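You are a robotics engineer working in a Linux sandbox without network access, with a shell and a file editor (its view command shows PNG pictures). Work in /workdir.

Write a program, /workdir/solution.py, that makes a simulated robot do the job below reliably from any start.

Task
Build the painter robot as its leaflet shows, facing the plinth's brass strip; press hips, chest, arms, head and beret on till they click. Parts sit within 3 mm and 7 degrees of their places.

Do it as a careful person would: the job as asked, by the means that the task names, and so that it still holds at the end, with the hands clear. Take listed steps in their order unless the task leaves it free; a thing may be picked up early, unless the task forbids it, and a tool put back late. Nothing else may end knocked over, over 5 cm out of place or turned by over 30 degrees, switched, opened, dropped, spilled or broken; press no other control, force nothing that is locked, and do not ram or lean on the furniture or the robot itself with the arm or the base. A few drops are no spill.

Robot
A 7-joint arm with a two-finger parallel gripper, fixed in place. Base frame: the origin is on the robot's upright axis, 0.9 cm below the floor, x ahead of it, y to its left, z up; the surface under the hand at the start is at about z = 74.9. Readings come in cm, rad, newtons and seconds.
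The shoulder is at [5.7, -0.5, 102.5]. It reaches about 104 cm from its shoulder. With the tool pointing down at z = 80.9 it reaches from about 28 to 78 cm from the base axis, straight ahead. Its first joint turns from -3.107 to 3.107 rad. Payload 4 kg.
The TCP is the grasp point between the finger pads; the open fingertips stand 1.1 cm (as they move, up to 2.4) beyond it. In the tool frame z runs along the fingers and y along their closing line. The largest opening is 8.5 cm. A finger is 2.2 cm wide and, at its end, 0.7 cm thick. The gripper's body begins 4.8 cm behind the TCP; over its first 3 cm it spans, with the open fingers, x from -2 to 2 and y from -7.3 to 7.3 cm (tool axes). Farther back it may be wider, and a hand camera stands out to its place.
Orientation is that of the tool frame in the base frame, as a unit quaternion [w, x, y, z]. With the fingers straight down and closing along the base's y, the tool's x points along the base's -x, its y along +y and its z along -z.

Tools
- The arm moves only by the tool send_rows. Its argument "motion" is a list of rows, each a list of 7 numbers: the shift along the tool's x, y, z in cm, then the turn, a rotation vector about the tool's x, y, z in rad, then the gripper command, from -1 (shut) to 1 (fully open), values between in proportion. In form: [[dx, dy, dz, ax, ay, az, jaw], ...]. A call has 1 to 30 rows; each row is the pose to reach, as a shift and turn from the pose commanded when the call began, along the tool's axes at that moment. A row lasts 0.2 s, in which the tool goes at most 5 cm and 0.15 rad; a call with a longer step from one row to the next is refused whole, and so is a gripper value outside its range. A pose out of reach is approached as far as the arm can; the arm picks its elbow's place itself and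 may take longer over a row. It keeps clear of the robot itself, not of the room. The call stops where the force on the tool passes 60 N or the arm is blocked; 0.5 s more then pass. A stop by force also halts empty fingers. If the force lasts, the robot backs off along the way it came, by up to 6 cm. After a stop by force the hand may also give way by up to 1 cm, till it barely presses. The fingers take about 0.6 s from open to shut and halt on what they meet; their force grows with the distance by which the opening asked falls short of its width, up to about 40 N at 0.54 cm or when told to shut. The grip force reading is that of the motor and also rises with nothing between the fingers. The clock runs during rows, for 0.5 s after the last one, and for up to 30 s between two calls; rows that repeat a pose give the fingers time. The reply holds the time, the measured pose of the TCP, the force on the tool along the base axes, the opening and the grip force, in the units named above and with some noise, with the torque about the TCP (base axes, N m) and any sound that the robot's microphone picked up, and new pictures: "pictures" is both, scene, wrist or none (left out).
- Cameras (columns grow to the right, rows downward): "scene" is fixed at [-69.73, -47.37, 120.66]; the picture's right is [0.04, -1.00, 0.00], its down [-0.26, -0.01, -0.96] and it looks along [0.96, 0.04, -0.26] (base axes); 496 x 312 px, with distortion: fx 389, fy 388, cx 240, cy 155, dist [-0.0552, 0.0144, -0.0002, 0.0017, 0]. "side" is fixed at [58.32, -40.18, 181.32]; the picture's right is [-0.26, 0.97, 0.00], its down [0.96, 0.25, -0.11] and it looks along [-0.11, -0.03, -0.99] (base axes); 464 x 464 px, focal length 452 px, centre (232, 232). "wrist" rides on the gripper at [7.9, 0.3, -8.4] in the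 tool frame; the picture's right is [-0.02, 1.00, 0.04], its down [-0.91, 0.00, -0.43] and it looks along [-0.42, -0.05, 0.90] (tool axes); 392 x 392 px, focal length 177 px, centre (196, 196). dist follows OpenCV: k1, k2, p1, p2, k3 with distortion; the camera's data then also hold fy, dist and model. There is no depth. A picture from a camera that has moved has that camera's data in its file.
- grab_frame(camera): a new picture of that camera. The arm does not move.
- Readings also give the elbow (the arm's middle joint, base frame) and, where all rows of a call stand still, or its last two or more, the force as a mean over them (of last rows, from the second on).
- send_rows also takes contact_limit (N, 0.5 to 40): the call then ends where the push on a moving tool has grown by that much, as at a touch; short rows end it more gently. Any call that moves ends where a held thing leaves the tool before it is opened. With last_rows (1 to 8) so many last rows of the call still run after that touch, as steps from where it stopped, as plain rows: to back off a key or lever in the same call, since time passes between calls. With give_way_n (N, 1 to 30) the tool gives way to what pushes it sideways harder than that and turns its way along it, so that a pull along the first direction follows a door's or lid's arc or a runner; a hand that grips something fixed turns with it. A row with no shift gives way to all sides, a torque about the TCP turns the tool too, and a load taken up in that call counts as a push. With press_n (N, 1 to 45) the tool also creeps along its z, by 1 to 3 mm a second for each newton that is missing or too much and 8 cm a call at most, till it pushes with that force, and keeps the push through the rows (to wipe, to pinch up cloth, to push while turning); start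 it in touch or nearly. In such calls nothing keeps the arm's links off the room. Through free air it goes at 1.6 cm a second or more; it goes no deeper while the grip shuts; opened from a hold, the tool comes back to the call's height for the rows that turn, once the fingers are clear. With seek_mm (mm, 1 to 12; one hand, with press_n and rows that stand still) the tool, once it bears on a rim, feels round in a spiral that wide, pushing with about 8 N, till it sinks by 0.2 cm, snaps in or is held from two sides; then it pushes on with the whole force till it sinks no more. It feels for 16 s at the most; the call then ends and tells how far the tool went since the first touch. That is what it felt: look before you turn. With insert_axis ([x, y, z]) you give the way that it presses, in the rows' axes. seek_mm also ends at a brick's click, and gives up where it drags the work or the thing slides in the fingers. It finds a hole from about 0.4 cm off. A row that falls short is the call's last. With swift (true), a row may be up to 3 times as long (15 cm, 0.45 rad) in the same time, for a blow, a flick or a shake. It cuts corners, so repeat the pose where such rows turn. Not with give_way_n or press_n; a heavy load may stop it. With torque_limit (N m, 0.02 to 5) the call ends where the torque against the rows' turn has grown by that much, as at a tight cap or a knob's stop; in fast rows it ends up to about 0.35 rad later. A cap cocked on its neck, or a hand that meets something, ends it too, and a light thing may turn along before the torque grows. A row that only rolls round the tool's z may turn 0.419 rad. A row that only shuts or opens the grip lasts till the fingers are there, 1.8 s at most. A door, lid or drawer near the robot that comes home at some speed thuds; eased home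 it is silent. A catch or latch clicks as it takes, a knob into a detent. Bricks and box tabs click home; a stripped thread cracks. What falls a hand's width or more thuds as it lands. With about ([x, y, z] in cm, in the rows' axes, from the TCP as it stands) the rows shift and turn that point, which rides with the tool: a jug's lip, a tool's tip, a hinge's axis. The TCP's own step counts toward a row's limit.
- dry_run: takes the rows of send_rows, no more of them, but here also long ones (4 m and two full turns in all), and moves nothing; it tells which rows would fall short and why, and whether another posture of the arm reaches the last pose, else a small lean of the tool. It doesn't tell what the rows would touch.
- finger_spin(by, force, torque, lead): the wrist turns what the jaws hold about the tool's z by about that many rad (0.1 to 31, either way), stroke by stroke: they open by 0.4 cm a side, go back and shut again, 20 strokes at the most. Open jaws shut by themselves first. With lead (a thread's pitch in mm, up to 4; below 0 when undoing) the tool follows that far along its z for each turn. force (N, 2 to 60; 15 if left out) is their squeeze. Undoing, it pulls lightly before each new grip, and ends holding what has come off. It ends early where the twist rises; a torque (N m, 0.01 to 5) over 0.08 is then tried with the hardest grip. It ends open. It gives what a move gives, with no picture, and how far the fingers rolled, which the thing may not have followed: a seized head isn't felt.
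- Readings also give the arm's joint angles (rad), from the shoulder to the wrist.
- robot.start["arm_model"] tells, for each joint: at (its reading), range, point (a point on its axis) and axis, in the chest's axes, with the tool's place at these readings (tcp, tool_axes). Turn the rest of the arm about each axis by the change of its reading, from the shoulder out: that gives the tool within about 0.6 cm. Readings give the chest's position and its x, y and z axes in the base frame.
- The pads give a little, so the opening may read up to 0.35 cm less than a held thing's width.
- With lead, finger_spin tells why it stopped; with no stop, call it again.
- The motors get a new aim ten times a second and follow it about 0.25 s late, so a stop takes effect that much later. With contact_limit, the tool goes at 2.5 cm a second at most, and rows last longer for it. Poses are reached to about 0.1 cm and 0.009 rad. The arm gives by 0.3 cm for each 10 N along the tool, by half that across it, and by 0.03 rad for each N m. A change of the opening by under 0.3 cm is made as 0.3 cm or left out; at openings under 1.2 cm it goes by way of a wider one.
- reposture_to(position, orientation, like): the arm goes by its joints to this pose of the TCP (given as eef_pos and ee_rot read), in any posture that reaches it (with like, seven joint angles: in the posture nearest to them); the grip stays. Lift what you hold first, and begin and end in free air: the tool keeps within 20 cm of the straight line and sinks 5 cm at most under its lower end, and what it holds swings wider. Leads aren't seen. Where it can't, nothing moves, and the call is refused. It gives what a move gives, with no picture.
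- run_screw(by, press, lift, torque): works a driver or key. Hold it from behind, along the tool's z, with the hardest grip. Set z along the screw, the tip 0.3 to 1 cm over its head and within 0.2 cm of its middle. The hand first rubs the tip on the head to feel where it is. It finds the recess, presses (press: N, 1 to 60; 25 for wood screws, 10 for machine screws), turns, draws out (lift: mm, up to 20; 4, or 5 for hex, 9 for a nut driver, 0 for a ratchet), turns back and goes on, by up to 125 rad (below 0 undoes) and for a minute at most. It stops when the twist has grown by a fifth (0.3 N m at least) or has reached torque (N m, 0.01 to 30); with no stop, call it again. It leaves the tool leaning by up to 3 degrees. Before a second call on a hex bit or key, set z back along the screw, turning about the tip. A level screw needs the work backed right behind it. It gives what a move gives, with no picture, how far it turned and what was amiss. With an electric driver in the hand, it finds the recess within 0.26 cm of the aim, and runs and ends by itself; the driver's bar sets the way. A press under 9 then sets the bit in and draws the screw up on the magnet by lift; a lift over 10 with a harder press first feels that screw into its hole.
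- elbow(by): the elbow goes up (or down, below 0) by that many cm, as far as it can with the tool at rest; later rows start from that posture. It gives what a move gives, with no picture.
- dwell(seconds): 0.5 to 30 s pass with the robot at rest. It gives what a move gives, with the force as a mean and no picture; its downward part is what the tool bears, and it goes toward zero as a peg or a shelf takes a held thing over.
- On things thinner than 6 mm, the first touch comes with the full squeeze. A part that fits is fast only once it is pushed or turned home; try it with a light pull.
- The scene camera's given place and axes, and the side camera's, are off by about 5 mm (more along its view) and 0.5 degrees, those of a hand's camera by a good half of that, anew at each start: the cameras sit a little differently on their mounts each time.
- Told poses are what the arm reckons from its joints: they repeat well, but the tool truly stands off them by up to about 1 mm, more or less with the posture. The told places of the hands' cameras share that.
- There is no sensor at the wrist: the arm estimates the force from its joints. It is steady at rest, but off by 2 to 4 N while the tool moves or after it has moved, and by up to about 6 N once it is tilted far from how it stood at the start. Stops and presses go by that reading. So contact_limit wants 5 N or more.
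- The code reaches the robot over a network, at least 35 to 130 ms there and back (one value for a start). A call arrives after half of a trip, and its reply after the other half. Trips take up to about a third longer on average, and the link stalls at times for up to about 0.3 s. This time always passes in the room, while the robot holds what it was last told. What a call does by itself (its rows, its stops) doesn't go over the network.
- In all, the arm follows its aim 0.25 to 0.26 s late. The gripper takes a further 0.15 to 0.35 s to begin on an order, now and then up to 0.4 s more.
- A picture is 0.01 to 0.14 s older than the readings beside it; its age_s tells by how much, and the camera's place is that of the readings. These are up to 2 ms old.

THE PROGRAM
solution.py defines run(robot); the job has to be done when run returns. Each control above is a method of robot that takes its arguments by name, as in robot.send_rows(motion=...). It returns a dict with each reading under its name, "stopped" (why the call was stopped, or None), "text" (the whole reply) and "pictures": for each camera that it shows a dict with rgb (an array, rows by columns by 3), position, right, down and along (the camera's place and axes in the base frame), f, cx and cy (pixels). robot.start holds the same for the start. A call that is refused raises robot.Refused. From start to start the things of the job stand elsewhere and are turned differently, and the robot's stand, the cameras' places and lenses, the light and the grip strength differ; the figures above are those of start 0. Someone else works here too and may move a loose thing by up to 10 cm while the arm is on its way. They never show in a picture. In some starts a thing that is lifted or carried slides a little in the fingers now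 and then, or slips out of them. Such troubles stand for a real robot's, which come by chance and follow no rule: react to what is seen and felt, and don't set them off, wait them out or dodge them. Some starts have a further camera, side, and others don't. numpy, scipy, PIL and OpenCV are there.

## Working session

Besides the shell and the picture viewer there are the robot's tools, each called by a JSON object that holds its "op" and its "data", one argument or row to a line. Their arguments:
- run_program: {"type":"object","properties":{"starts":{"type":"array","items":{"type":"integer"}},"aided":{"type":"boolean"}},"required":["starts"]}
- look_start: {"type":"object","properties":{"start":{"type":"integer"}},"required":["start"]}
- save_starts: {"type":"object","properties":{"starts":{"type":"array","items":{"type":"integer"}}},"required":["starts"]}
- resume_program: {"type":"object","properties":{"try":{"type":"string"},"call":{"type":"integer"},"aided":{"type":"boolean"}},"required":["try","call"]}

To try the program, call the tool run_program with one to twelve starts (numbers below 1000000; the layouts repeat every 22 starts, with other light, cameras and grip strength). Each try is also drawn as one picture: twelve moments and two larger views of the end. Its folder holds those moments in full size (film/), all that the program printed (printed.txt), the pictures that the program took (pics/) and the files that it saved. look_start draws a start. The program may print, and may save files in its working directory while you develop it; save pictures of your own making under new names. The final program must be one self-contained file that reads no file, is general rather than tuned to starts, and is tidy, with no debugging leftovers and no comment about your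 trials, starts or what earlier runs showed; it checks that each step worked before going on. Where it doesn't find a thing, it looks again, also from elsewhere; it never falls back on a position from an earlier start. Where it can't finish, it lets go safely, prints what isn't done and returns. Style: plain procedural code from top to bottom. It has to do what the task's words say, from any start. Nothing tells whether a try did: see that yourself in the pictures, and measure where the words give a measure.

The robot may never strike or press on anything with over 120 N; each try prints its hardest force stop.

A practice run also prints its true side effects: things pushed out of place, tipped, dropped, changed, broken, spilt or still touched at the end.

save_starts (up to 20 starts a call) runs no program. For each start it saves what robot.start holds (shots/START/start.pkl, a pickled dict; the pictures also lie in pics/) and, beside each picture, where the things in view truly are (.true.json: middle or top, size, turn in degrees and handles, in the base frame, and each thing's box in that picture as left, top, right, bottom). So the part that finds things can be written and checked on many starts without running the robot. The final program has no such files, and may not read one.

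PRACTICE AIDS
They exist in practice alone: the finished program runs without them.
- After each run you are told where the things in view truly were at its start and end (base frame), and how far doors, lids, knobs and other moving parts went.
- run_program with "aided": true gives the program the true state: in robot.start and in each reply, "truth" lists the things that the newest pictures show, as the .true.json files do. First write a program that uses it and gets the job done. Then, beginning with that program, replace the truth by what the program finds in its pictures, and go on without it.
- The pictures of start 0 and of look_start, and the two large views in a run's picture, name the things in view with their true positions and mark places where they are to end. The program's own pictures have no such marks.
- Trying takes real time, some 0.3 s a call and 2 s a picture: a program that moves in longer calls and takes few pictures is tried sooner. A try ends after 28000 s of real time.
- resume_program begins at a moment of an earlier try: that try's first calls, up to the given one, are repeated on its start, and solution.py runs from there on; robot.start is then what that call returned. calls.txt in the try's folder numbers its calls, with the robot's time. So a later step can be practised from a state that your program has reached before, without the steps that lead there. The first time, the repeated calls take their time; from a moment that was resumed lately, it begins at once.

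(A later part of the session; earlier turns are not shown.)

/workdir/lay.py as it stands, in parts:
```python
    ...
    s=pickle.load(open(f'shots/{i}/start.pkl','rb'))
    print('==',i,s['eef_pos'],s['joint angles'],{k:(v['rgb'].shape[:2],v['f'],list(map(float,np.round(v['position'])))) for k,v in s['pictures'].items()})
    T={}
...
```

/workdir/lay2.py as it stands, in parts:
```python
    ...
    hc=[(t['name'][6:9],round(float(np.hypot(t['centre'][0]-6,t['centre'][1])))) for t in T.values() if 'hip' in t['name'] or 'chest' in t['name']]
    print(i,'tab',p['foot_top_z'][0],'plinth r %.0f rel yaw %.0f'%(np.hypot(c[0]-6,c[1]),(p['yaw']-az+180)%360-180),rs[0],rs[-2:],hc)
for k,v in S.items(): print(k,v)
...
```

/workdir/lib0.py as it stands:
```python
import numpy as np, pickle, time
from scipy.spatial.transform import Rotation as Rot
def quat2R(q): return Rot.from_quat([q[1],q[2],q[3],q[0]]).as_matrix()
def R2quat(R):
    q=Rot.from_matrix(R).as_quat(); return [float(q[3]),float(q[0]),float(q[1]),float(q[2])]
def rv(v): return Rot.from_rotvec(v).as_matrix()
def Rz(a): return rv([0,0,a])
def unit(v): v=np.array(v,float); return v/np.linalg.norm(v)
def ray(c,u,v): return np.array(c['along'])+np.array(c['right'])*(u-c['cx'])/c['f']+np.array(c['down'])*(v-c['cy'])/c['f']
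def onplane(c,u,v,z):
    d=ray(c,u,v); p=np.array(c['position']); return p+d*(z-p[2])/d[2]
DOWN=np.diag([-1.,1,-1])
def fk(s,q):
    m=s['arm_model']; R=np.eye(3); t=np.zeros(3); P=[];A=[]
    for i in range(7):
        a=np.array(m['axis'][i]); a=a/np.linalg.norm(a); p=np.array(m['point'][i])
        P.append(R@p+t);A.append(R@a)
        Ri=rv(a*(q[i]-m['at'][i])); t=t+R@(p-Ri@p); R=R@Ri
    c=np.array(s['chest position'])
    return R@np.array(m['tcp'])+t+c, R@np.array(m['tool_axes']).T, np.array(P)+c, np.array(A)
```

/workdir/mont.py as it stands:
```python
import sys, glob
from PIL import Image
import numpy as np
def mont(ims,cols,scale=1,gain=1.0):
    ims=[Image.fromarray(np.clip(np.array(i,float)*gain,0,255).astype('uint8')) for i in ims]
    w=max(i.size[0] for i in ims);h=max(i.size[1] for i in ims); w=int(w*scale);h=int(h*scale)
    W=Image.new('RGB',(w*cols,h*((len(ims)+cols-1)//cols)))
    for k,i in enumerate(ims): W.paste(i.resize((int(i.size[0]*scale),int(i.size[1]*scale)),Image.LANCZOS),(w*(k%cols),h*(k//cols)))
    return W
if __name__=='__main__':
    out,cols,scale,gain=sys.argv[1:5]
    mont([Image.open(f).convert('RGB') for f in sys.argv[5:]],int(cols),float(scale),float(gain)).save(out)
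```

View /workdir/pics/m.png

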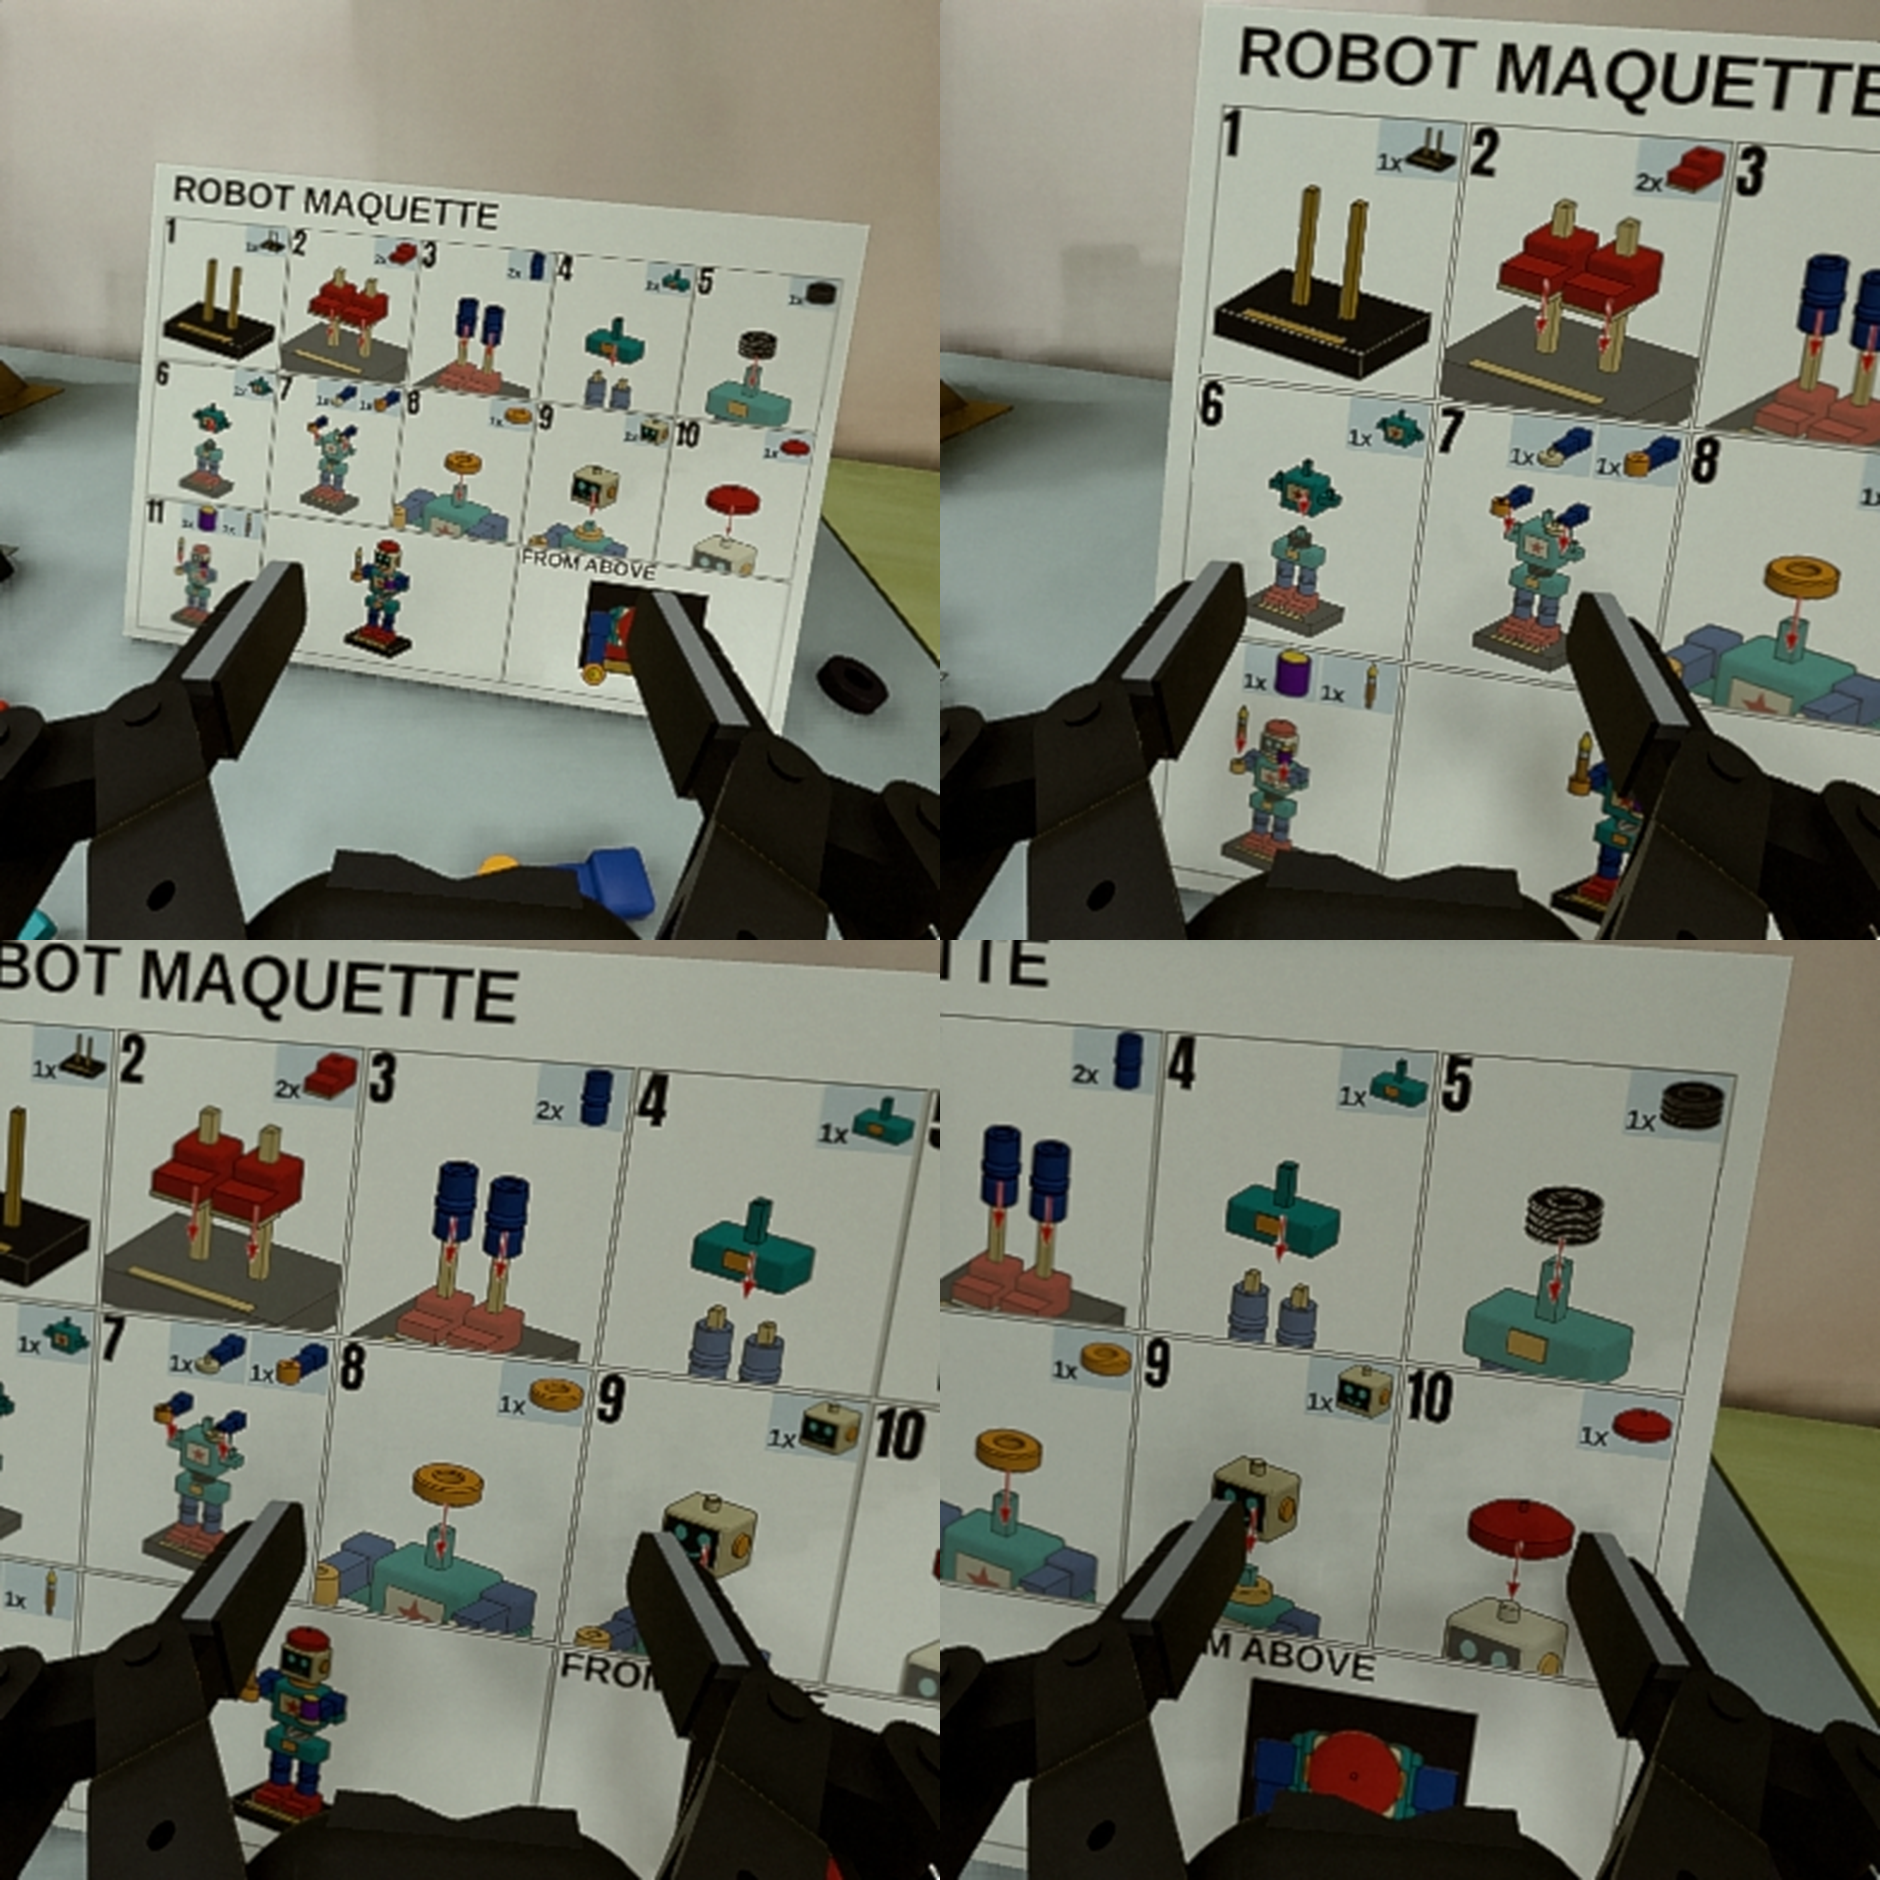

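View /workdir/pics/m2.png

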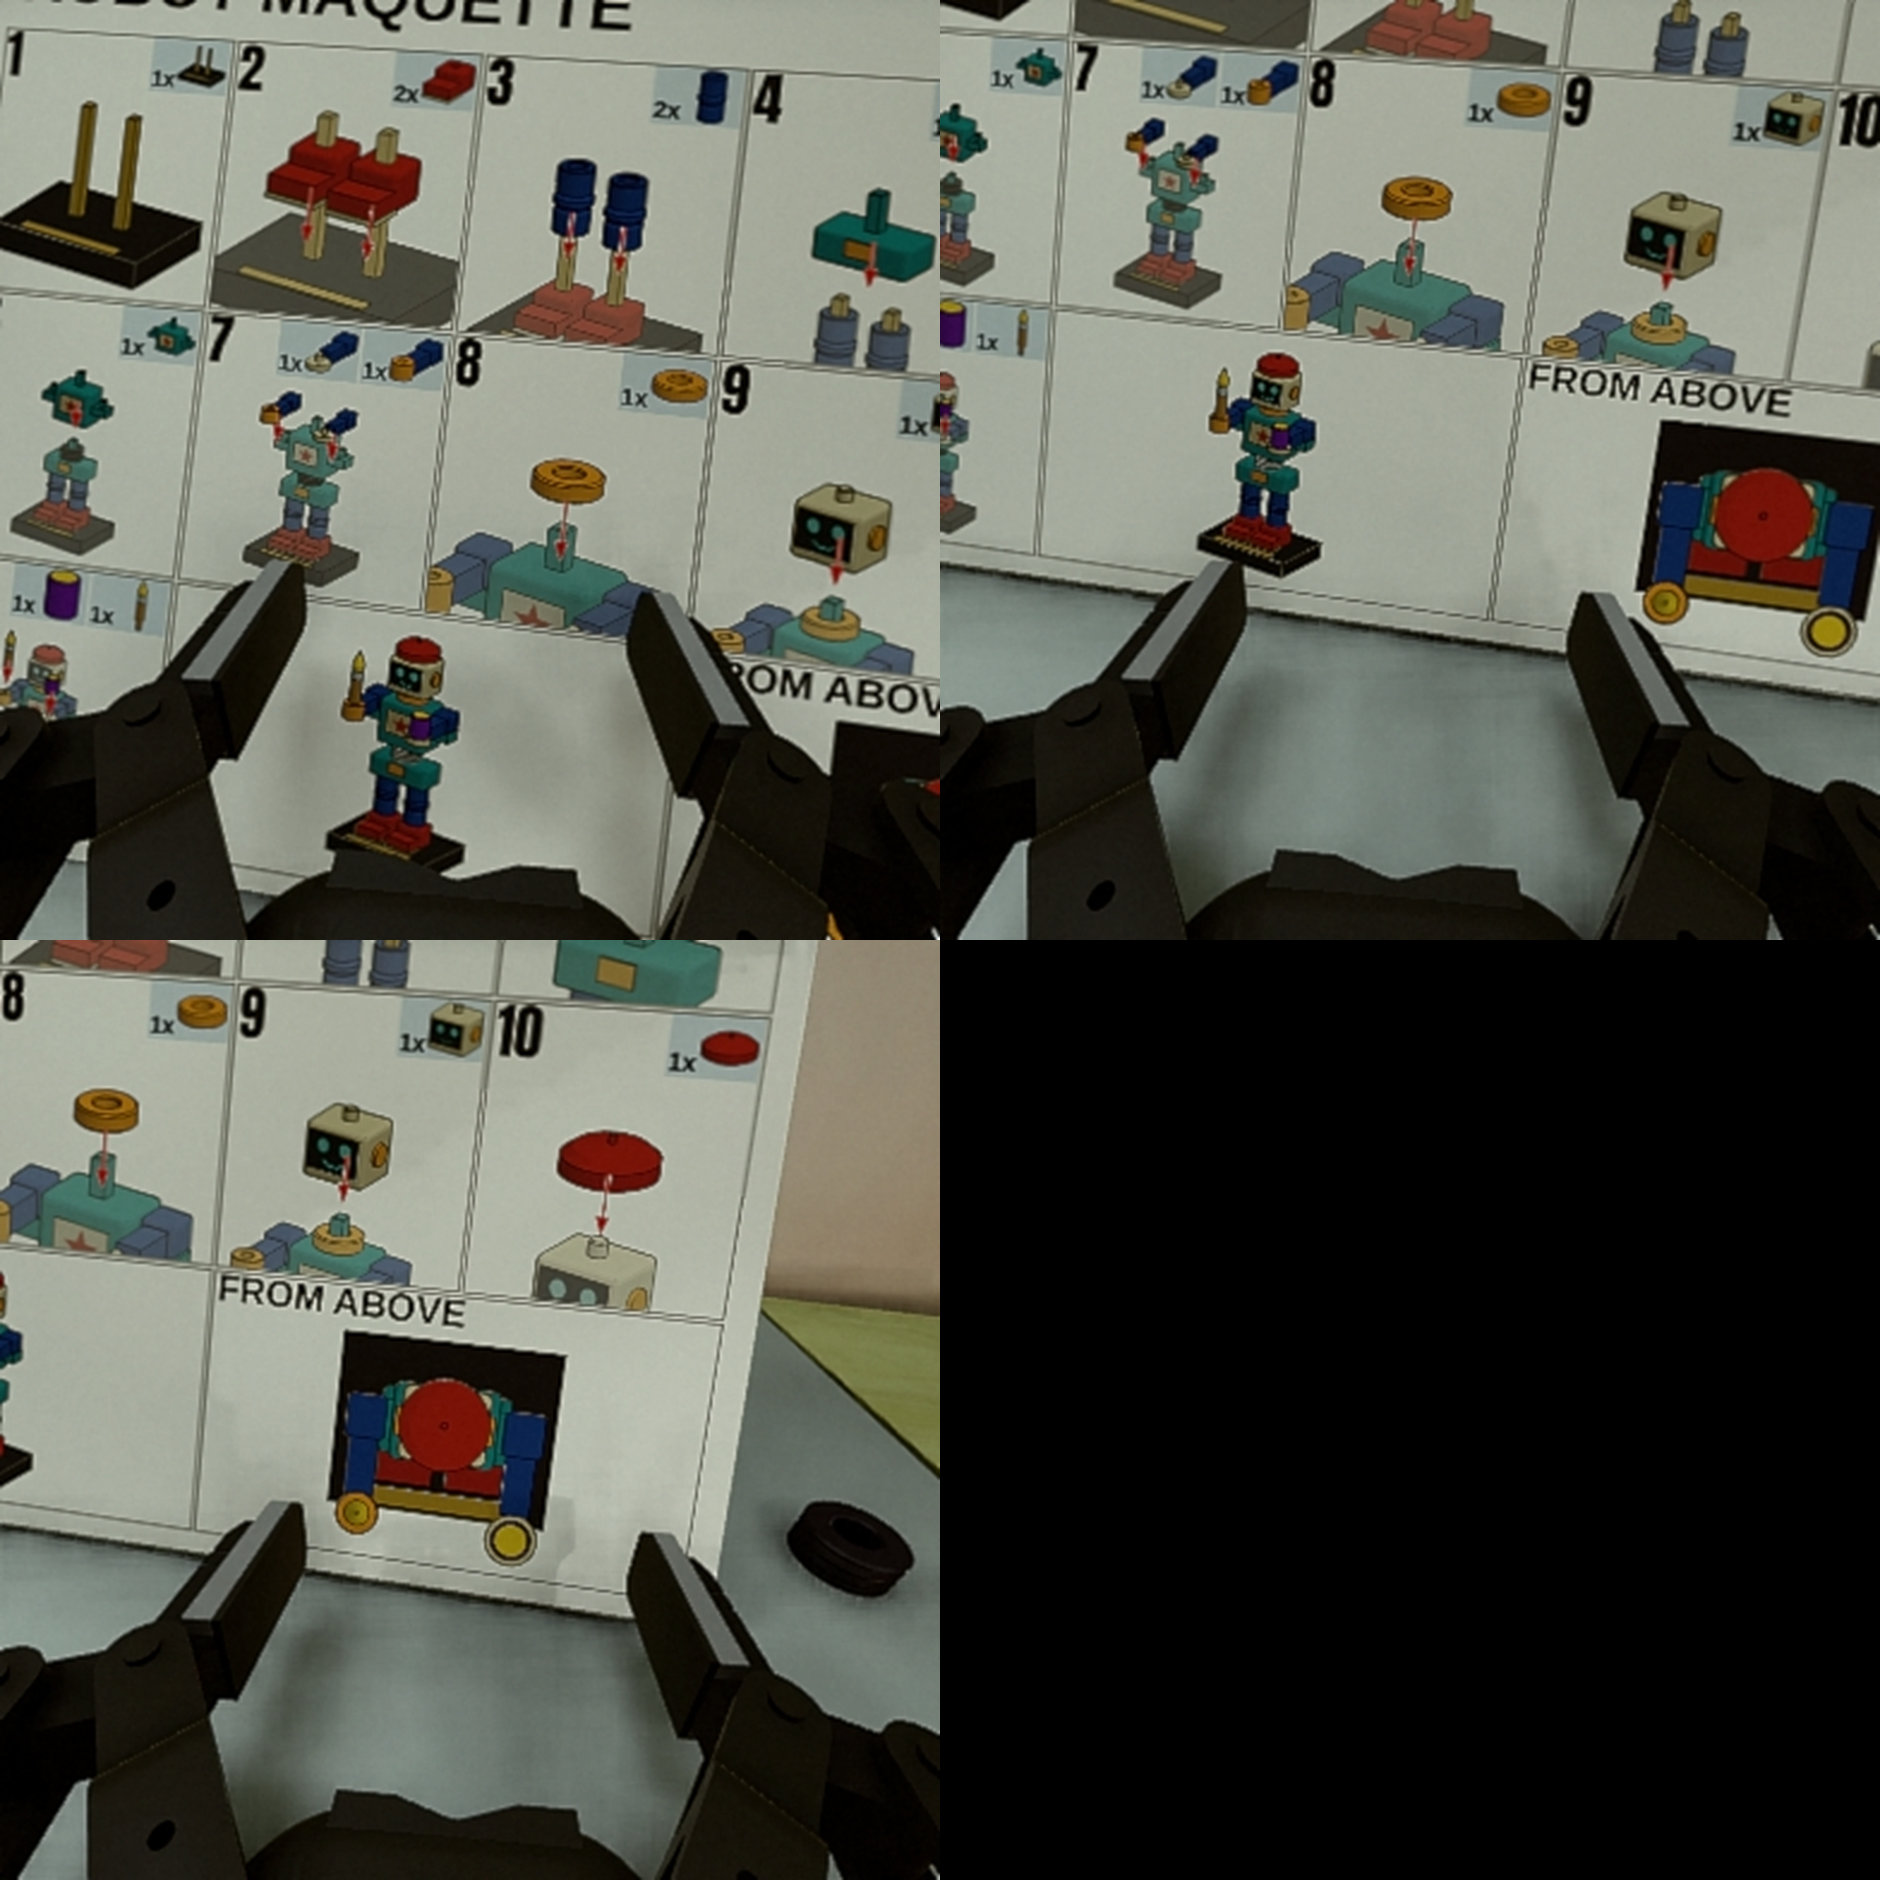

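View /workdir/runs/004_start8/film.png

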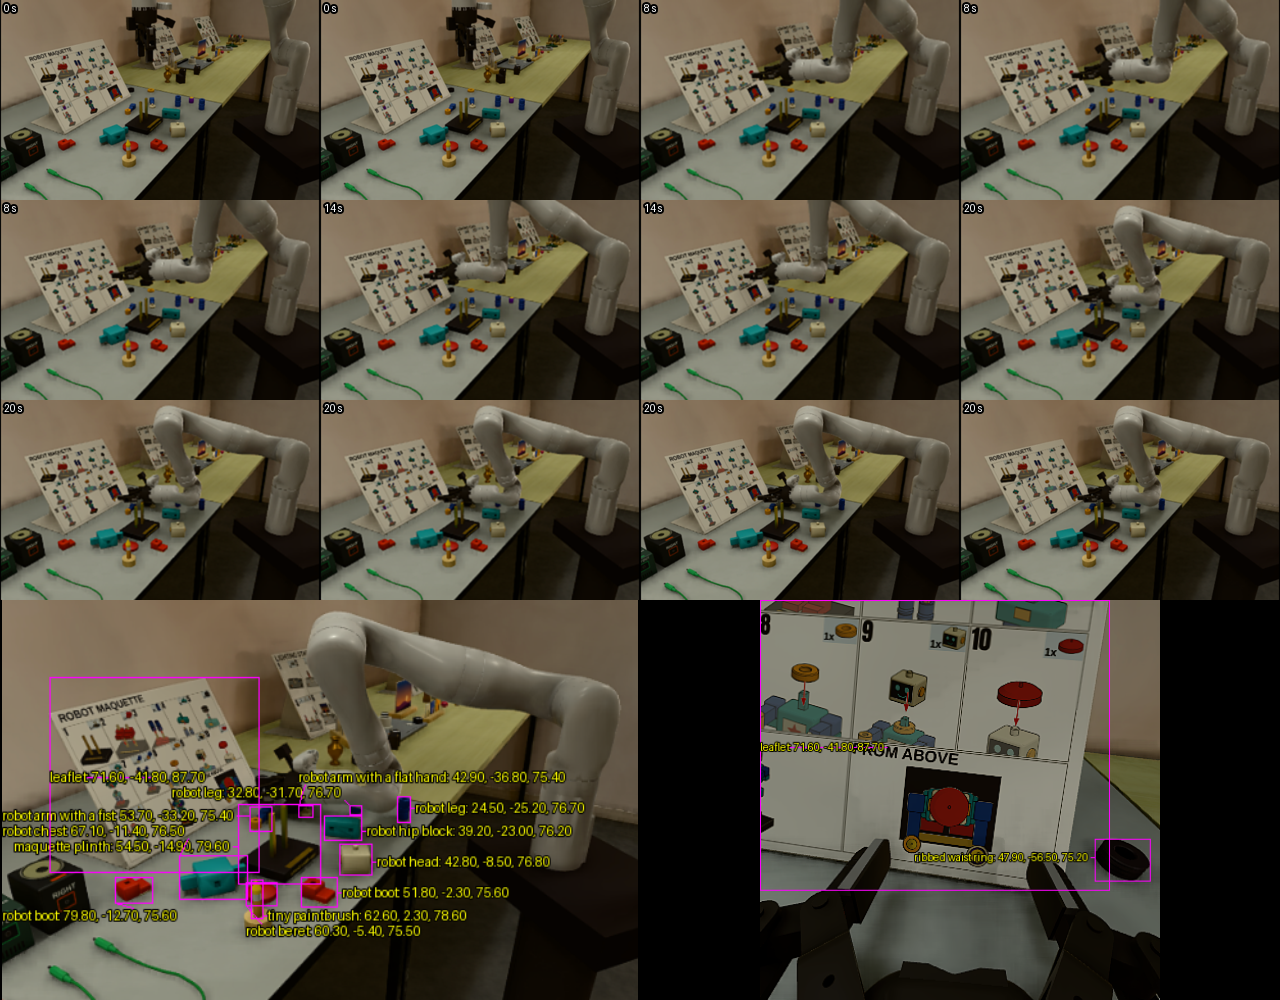

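```bash
cd /workdir; cat > lib1.py <<'E'
import numpy as np, pickle, time
from lib0 import *
SH=np.array([6,0,102.47]); L1,L2,L3=42.07,31.43,30.95
def Ry(a): return rv([0,a,0])
def Rx(a): return rv([a,0,0])
def ik(p,R):
    w=p-L3*R[:,2]-SH; d=np.linalg.norm(w)
    c=(d*d-L1*L1-L2*L2)/(2*L1*L2)
    if abs(c)>=1: return None
    q4=np.arccos(c); q1=np.arctan2(w[1],w[0])
    q2=np.arctan2(np.hypot(w[0],w[1]),w[2])-np.arctan2(L2*np.sin(q4),L1+L2*c)
    M=(Rz(q1)@Ry(q2+q4)).T@R@np.diag([-1,-1,1.])
    q6=np.arccos(np.clip(M[2,2],-1,1)); q5=-np.arctan2(M[1,2],M[0,2]); q7=-np.arctan2(M[2,1],-M[2,0])
    if abs(q5)>np.pi/2+0.5:
        q6=-q6; q5-=np.pi*np.sign(q5); q7-=np.pi*np.sign(q7)
    return np.array([q1,q2,0,q4,q5,q6,q7])
class A: pass
G=A()
def init(robot): G.robot=robot; G.r=robot.start; G.jaw=1.0; G.shots=[]
def pose(): return np.array(G.r['eef_pos']),quat2R(G.r['ee_rot'])
def brief(r): return ' | '.join(l for l in r['text'].split('\n') if not l.startswith(('chest','elbow','hardest','stops so')))
def move(p,R=None,jaw=None,step=3.0,astep=0.12,hold=0,**kw):
    p0,R0=pose()
    if R is None: R=R0
    if jaw is not None: G.jaw=jaw
    d=R0.T@(np.array(p)-p0); a=Rot.from_matrix(R0.T@R).as_rotvec()
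    n=int(max(1,np.ceil(np.linalg.norm(d)/step),np.ceil(np.linalg.norm(a)/astep)))
    m=min(n,30-hold)
    rows=[[float(v) for v in (*(d*k/n),*(a*k/n),G.jaw)] for k in range(1,m+1)]
    G.r=G.robot.send_rows(motion=rows+[rows[-1]]*hold,**kw)
    if G.r['stopped'] and not kw: print('STOP',brief(G.r))
    elif m<n and not G.r['stopped']: move(p,R,jaw,step,astep,hold,**kw)
    return G.r
def grip(j):
    G.jaw=j; G.r=G.robot.send_rows(motion=[[0,0,0,0,0,0,float(j)]]); return G.r
def repo(p,R):
    q=ik(np.array(p),R)
    if q is None: print('no ik',p); return False
    try: G.r=G.robot.reposture_to(position=[float(v) for v in p],orientation=R2quat(R),like=[float(v) for v in np.clip(q,-3,3)])
    except G.robot.Refused as e: print('refused',e); return False
    if G.r['stopped']: print('STOP',brief(G.r))
    return True
def snap(tag,cam='wrist'):
    r=G.robot.grab_frame(camera=cam)
    c=dict(r['pictures'][cam]); c['tag']=tag; c['truth']=r.get('truth'); c['read']={k:v for k,v in G.r.items() if k not in('pictures','truth','text')}; c['cam']=cam
    c['keys']=list(r)
    G.shots.append(c); return c
def save(): pickle.dump(G.shots,open('shots.pkl','wb'))
def downR(yaw): return Rz(yaw)@np.diag([1.,-1,-1])
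E
cat > solution.py <<'E'
import sys; sys.path.insert(0,'/workdir')
from lib1 import *
def run(robot):
    init(robot)
    T=robot.start['truth']; tz=T[0]['foot_top_z'][0]
    print(ik(*pose()),G.r['joint angles'])
    for i,t in enumerate(T):
        c=np.array(t['centre']); az=np.arctan2(c[1],c[0]-6)
        if 'stand' in t['name'] or np.hypot(c[0]-6,c[1])>70: continue
        top=t['foot_top_z'][1]
        h=max([u['foot_top_z'][1] for u in T if np.hypot(*(np.array(u['centre'])-c)[:2])<9])+2.5
        for k,y in enumerate((-2.6,-1.56,-0.52,0.52,1.56,2.6)):
            R=downR(az+y)
            if k==0: repo([c[0],c[1],tz+22],R)
            move([c[0],c[1],h],R,hold=2); snap((i,t['name'],k))
        print(brief(G.r),ik(*pose()))
        move([c[0],c[1],tz+14])
        R=downR(az+0.52)
        move(np.array([c[0],c[1],tz+13])-R[:,0]*7.5,R,hold=2); snap((i,t['name'],'top'))
        move([c[0],c[1],tz+22])
    print(G.shots[-1]['keys'])
    save()
E
```

```text
(no output)
```

{"op": "run_program", "data": {
  "starts": [2,3],
  "aided": true
}}

```text
start 2: the program ran to its end; ended at 491 s after 255 calls; force stops 0; side effects: none; picture: runs/005_start2/film.png
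truly, at the start (base frame, cm): maquette plinth middle [58.7, -26.2, 79.8], turned -141.0 degrees; robot boot middle [46.9, -16.2, 75.8], turned 1.0 degrees; robot leg middle [37.4, -17.3, 76.9], turned 83.0 degrees; robot boot middle [54.7, -12.6, 75.8], turned -166.0 degrees; robot leg middle [46.1, -8.3, 76.9], turned -100.0 degrees; ribbed waist ring middle [70.4, 9.5, 75.4], turned 70.0 degrees; robot collar middle [40.2, -30.5, 75.1], turned -92.0 degrees; tiny paint pot middle [31.3, -45.9, 75.8], turned -52.0 degrees; tiny paintbrush middle [66.7, -2.7, 78.4], turned 15.0 degrees; robot hip block middle [74.0, -8.3, 76.4], turned -44.0 degrees; robot chest middle [55.1, -2.8, 76.7], turned 180.0 degrees; robot arm with a fist middle [37.1, -37.8, 75.6], turned 53.0 degrees; robot arm with a flat hand middle [39.3, -52.2, 75.6], turned 44.0 degrees; robot head middle [26.8, -35.5, 77.0], turned -33.0 degrees; robot beret middle [49.2, -48.1, 75.7], turned -88.0 degrees
truly, at the end (base frame, cm): maquette plinth middle [58.7, -26.2, 79.8], turned -141.0 degrees; robot boot middle [46.9, -16.2, 75.8], turned 1.0 degrees; robot leg middle [31.2, -22.9, 76.9], turned 85.0 degrees; robot boot middle [54.7, -12.6, 75.8], turned -166.0 degrees; robot leg middle [46.1, -8.3, 76.9], turned -100.0 degrees; ribbed waist ring middle [70.4, 9.5, 75.4], turned 70.0 degrees; robot collar middle [40.2, -30.5, 75.1], turned -92.0 degrees; tiny paint pot middle [31.3, -45.9, 75.8], turned -52.0 degrees; tiny paintbrush middle [66.7, -2.7, 78.4], turned 15.0 degrees; robot hip block middle [74.0, -8.3, 76.4], turned -44.0 degrees; robot chest middle [55.1, -2.8, 76.7], turned 180.0 degrees; robot arm with a fist middle [37.1, -37.8, 75.6], turned 53.0 degrees; robot arm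 with a flat hand middle [39.3, -52.2, 75.6], turned 44.0 degrees; robot head middle [26.8, -35.5, 77.0], turned -33.0 degrees; robot beret middle [49.2, -48.1, 75.7], turned -88.0 degrees; leaflet middle [80.6, -44.4, 87.8], turned -121.0 degrees
| joint angles: [-0.339, 1.248, -0.838, 0.695, 0.794, 1.405, 2.314] | joints allow a turn about the tool's z of: [5.76, -0.698] [-1.22842096e-01  1.13537874e+00  0.00000000e+00  7.12403967e-01
 -1.60552403e-03  1.29144091e+00  2.60303801e+00]
time: 350.6 | eef_pos: [55.12, -2.73, 81.3] | ee_rot: [0.0, 0.296, 0.955, 0.001] | force: [0.2, 1.2, 3.5] | mean force: [0.09, 0.88, 3.12] | ft_torque: [-0.04, 0.0, 0.05] | finger_gap: 8.53 | gripper_force: 0.1 | joint angles: [-0.675, 1.079, -1.196, 1.637, 1.068, 1.206, 1.768] | joints allow a turn about the tool's z of: [6.283, -1.396] [-0.0567423   0.70047205  0.          1.66293928 -0.00276665  0.77770034
  2.59918999]
time: 383.8 | eef_pos: [37.15, -37.87, 79.11] | ee_rot: [0.001, 0.653, 0.758, 0.0] | force: [-0.4, 0.8, 3.1] | mean force: [-0.26, 0.35, 2.98] | ft_torque: [0.06, -0.08, 0.1] | finger_gap: 8.53 | gripper_force: 0.0 | joint angles: [-1.499, 1.122, -1.19, 1.658, 1.124, 1.189, 1.735] | joints allow a turn about the tool's z of: [6.283, -1.396] [-8.82670724e-01  7.35417563e-01  0.00000000e+00  1.68510670e+00
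 -5.18068378e-04  7.19098772e-01  2.60241331e+00]
time: 416.9 | eef_pos: [39.36, -52.25, 79.11] | ee_rot: [0.0, 0.695, 0.719, 0.0] | force: [1.4, 1.2, 3.0] | mean force: [1.39, 1.32, 2.77] | ft_torque: [-0.26, 0.22, -0.01] | finger_gap: 8.53 | gripper_force: 0.1 | joint angles: [-1.391, 1.204, -1.025, 1.101, 0.977, 1.297, 2.08] | joints allow a turn about the tool's z of: [6.109, -1.047] [-1.00257009  0.97790942  0.          1.12392037 -0.          1.03976286
  2.60730941]
time: 450.3 | eef_pos: [26.77, -35.52, 81.9] | ee_rot: [0.001, 0.711, 0.703, 0.001] | force: [-0.8, 0.7, 2.6] | mean force: [-0.33, 0.64, 2.66] | ft_torque: [-0.13, -0.16, 0.08] | finger_gap: 8.53 | gripper_force: 0.0 | joint angles: [-1.77, 0.997, -1.253, 1.915, 1.084, 1.126, 1.62] | joints allow a turn about the tool's z of: [6.283, -1.571] [-1.04350493  0.56088976  0.          1.94253677 -0.00409789  0.63673289
  2.6062791 ]
time: 483.4 | eef_pos: [49.18, -48.01, 79.34] | ee_rot: [0.001, 0.637, 0.771, 0.001] | force: [-1.2, 1.1, 0.5] | mean force: [-1.16, 1.19, 0.61] | ft_torque: [-0.18, -0.3, -0.09] | finger_gap: 8.53 | gripper_force: 0.1 | joint angles: [-1.162, 1.215, -0.948, 0.96, 0.902, 1.318, 2.169] | joints allow a turn about the tool's z of: [5.934, -0.873] [-8.39405160e-01  1.03596785e+00  0.00000000e+00  9.83131763e-01
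 -2.52574189e-03  1.12081328e+00  2.60106750e+00]
['stopped', 'text', 'taken', 'truth', 'pictures']

start 3: the program ran to its end; ended at 459 s after 238 calls; force stops 0; side effects: none; picture: runs/005_start3/film.png
truly, at the start (base frame, cm): maquette plinth middle [54.0, 19.8, 79.8], turned -21.0 degrees; robot boot middle [58.3, 7.8, 75.7], turned -129.0 degrees; robot leg middle [40.3, 27.8, 76.8], turned -46.0 degrees; robot boot middle [68.6, 13.0, 75.7], turned 79.0 degrees; robot leg middle [46.0, 2.6, 76.8], turned 17.0 degrees; ribbed waist ring middle [19.9, 38.7, 75.3], turned 69.0 degrees; robot collar middle [55.8, 1.4, 75.0], turned -137.0 degrees; tiny paint pot middle [40.8, 47.8, 75.7], turned 60.0 degrees; tiny paintbrush middle [32.9, 28.9, 78.7], turned -111.0 degrees; robot hip block middle [49.0, 50.0, 76.3], turned -11.0 degrees; robot chest middle [60.2, 30.5, 76.6], turned 129.0 degrees; robot arm with a fist middle [41.5, 8.9, 75.5], turned -13.0 degrees; robot arm with a flat hand middle [63.7, -2.0, 75.5], turned 109.0 degrees; robot head middle [69.8, 23.3, 76.9], turned 110.0 degrees; robot beret middle [78.0, 5.7, 75.6], turned 44.0 degrees
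truly, at the end (base frame, cm): maquette plinth middle [54.0, 19.8, 79.8], turned -21.0 degrees; robot boot middle [58.3, 7.8, 75.7], turned -129.0 degrees; robot leg middle [40.3, 27.8, 76.8], turned -46.0 degrees; robot boot middle [68.6, 13.0, 75.7], turned 79.0 degrees; robot leg middle [46.0, 2.6, 76.8], turned 17.0 degrees; ribbed waist ring middle [19.9, 38.7, 75.3], turned 69.0 degrees; robot collar middle [55.8, 1.4, 75.0], turned -137.0 degrees; tiny paint pot middle [40.8, 47.8, 75.7], turned 60.0 degrees; tiny paintbrush middle [32.9, 28.9, 78.7], turned -111.0 degrees; robot hip block middle [49.0, 50.0, 76.3], turned -11.0 degrees; robot chest middle [60.2, 30.5, 76.6], turned 129.0 degrees; robot arm with a fist middle [41.5, 8.9, 75.5], turned -13.0 degrees; robot arm with a flat hand middle [63.7, -2.0, 75.5], turned 109.0 degrees; robot head middle [69.8, 23.3, 76.9], turned 110.0 degrees; robot beret middle [78.0, 5.7, 75.6], turned 44.0 degrees; leaflet middle [76.5, 38.8, 87.8], turned -54.0 degrees
rce: 0.1 | joint angles: [0.051, 0.935, -1.319, 1.934, 1.012, 1.164, 1.642] | joints allow a turn about the tool's z of: [6.283, -1.571] [ 8.19009413e-01  4.76519342e-01  0.00000000e+00  1.96037422e+00
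 -1.46473445e-03  7.09069562e-01  2.60466227e+00]
time: 317.6 | eef_pos: [49.0, 49.93, 80.58] | ee_rot: [0.0, -0.16, 0.987, 0.0] | force: [0.1, -0.1, 0.2] | mean force: [0.26, 0.07, 0.1] | ft_torque: [-0.12, 0.01, 0.24] | finger_gap: 8.52 | gripper_force: 0.1 | joint angles: [0.572, 1.215, -0.918, 0.866, 0.864, 1.361, 2.224] | joints allow a turn about the tool's z of: [5.76, -0.873] [ 0.85983265  1.05846117  0.          0.88909169 -0.          1.1940398
  2.60317876]
time: 351.7 | eef_pos: [60.19, 30.53, 81.14] | ee_rot: [-0.002, 0.013, 1.0, -0.002] | force: [-0.5, 0.6, -1.1] | mean force: [-0.6, 0.67, -0.86] | ft_torque: [-0.23, 0.0, 0.3] | finger_gap: 8.52 | gripper_force: 0.1 | joint angles: [0.133, 1.185, -1.037, 1.066, 0.96, 1.344, 2.098] | joints allow a turn about the tool's z of: [6.109, -1.047] [5.13783640e-01 9.60552498e-01 0.00000000e+00 1.08937298e+00
 1.62552553e-03 1.09713597e+00 2.60106504e+00]
time: 385.2 | eef_pos: [41.49, 8.87, 81.56] | ee_rot: [-0.001, 0.149, 0.989, 0.001] | force: [-0.2, 0.0, -1.5] | mean force: [-0.21, 0.17, -1.37] | ft_torque: [-0.06, 0.07, 0.22] | finger_gap: 8.52 | gripper_force: 0.1 | joint angles: [-0.539, 0.977, -1.299, 2.065, 1.117, 1.091, 1.515] | joints allow a turn about the tool's z of: [6.283, -1.745] [ 0.2427023   0.50224304  0.          2.09177972 -0.00500861  0.54865891
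  2.60409994]
time: 418.1 | eef_pos: [63.66, -2.0, 78.98] | ee_rot: [0.0, 0.283, 0.959, -0.001] | force: [-0.1, 0.2, -0.2] | mean force: [-0.24, 0.3, -0.31] | ft_torque: [-0.13, 0.02, 0.27] | finger_gap: 8.52 | gripper_force: 0.2 | joint angles: [-0.511, 1.183, -1.105, 1.306, 1.051, 1.264, 1.95] | joints allow a turn about the tool's z of: [6.283, -1.222] [-3.36334232e-02  8.89934431e-01  0.00000000e+00  1.33088430e+00
  2.43151158e-03  9.21276643e-01  2.59984605e+00]
time: 451.7 | eef_pos: [69.8, 23.29, 81.75] | ee_rot: [0.0, 0.096, 0.995, 0.0] | force: [-0.1, 0.2, -1.0] | mean force: [-0.22, -0.11, -0.93] | ft_torque: [-0.16, -0.05, 0.16] | finger_gap: 8.52 | gripper_force: 0.1 | joint angles: [0.124, 1.227, -0.848, 0.716, 0.796, 1.415, 2.302] | joints allow a turn about the tool's z of: [5.76, -0.698] [ 0.35001635  1.10900179  0.          0.73612664 -0.          1.29646422
  2.59920692]
['stopped', 'text', 'taken', 'truth', 'pictures']
```

```bash
cd /workdir; cat > v1.py <<'E'
import sys
from lib0 import *
from mont import *
def proj(c,P):
    d=np.array(P)-c['position']; z=d@c['along']; return np.stack([c['cx']+c['f']*(d@c['right'])/z,c['cy']+c['f']*(d@c['down'])/z],-1)
S=pickle.load(open(sys.argv[1]+'/shots.pkl','rb'))
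ids=[int(a) for a in sys.argv[4:]]
h=int(sys.argv[3])
ims=[]
for c in S:
    i=c['tag'][0]
    if i in ids:
        ts=[t for t in c['truth'] if t['name']==c['tag'][1]]
        t=min(ts,key=lambda t:np.linalg.norm(np.array(t['centre'])-c['read']['eef_pos']))
        u,v=proj(c,t['centre']).astype(int)
        ims.append(Image.fromarray(c['rgb']).crop((u-h,v-h,u+h,v+h)))
        if c['tag'][2]=='top': ims.append(Image.new('RGB',(2*h,2*h)))
mont(ims,4,450/(2*h),1.5).save(sys.argv[2])
E
python3 v1.py runs/005_start3 pics/a.png 70 9 10; python3 v1.py runs/005_start3 pics/b.png 60 11 12;  python3 v1.py runs/005_start3 pics/c.png 45 1 13; python3 v1.py runs/005_start3 pics/d.png 35 2 5;python3 v1.py runs/005_start3 pics/e.png 50 7 8
```

```text
(no output)
```

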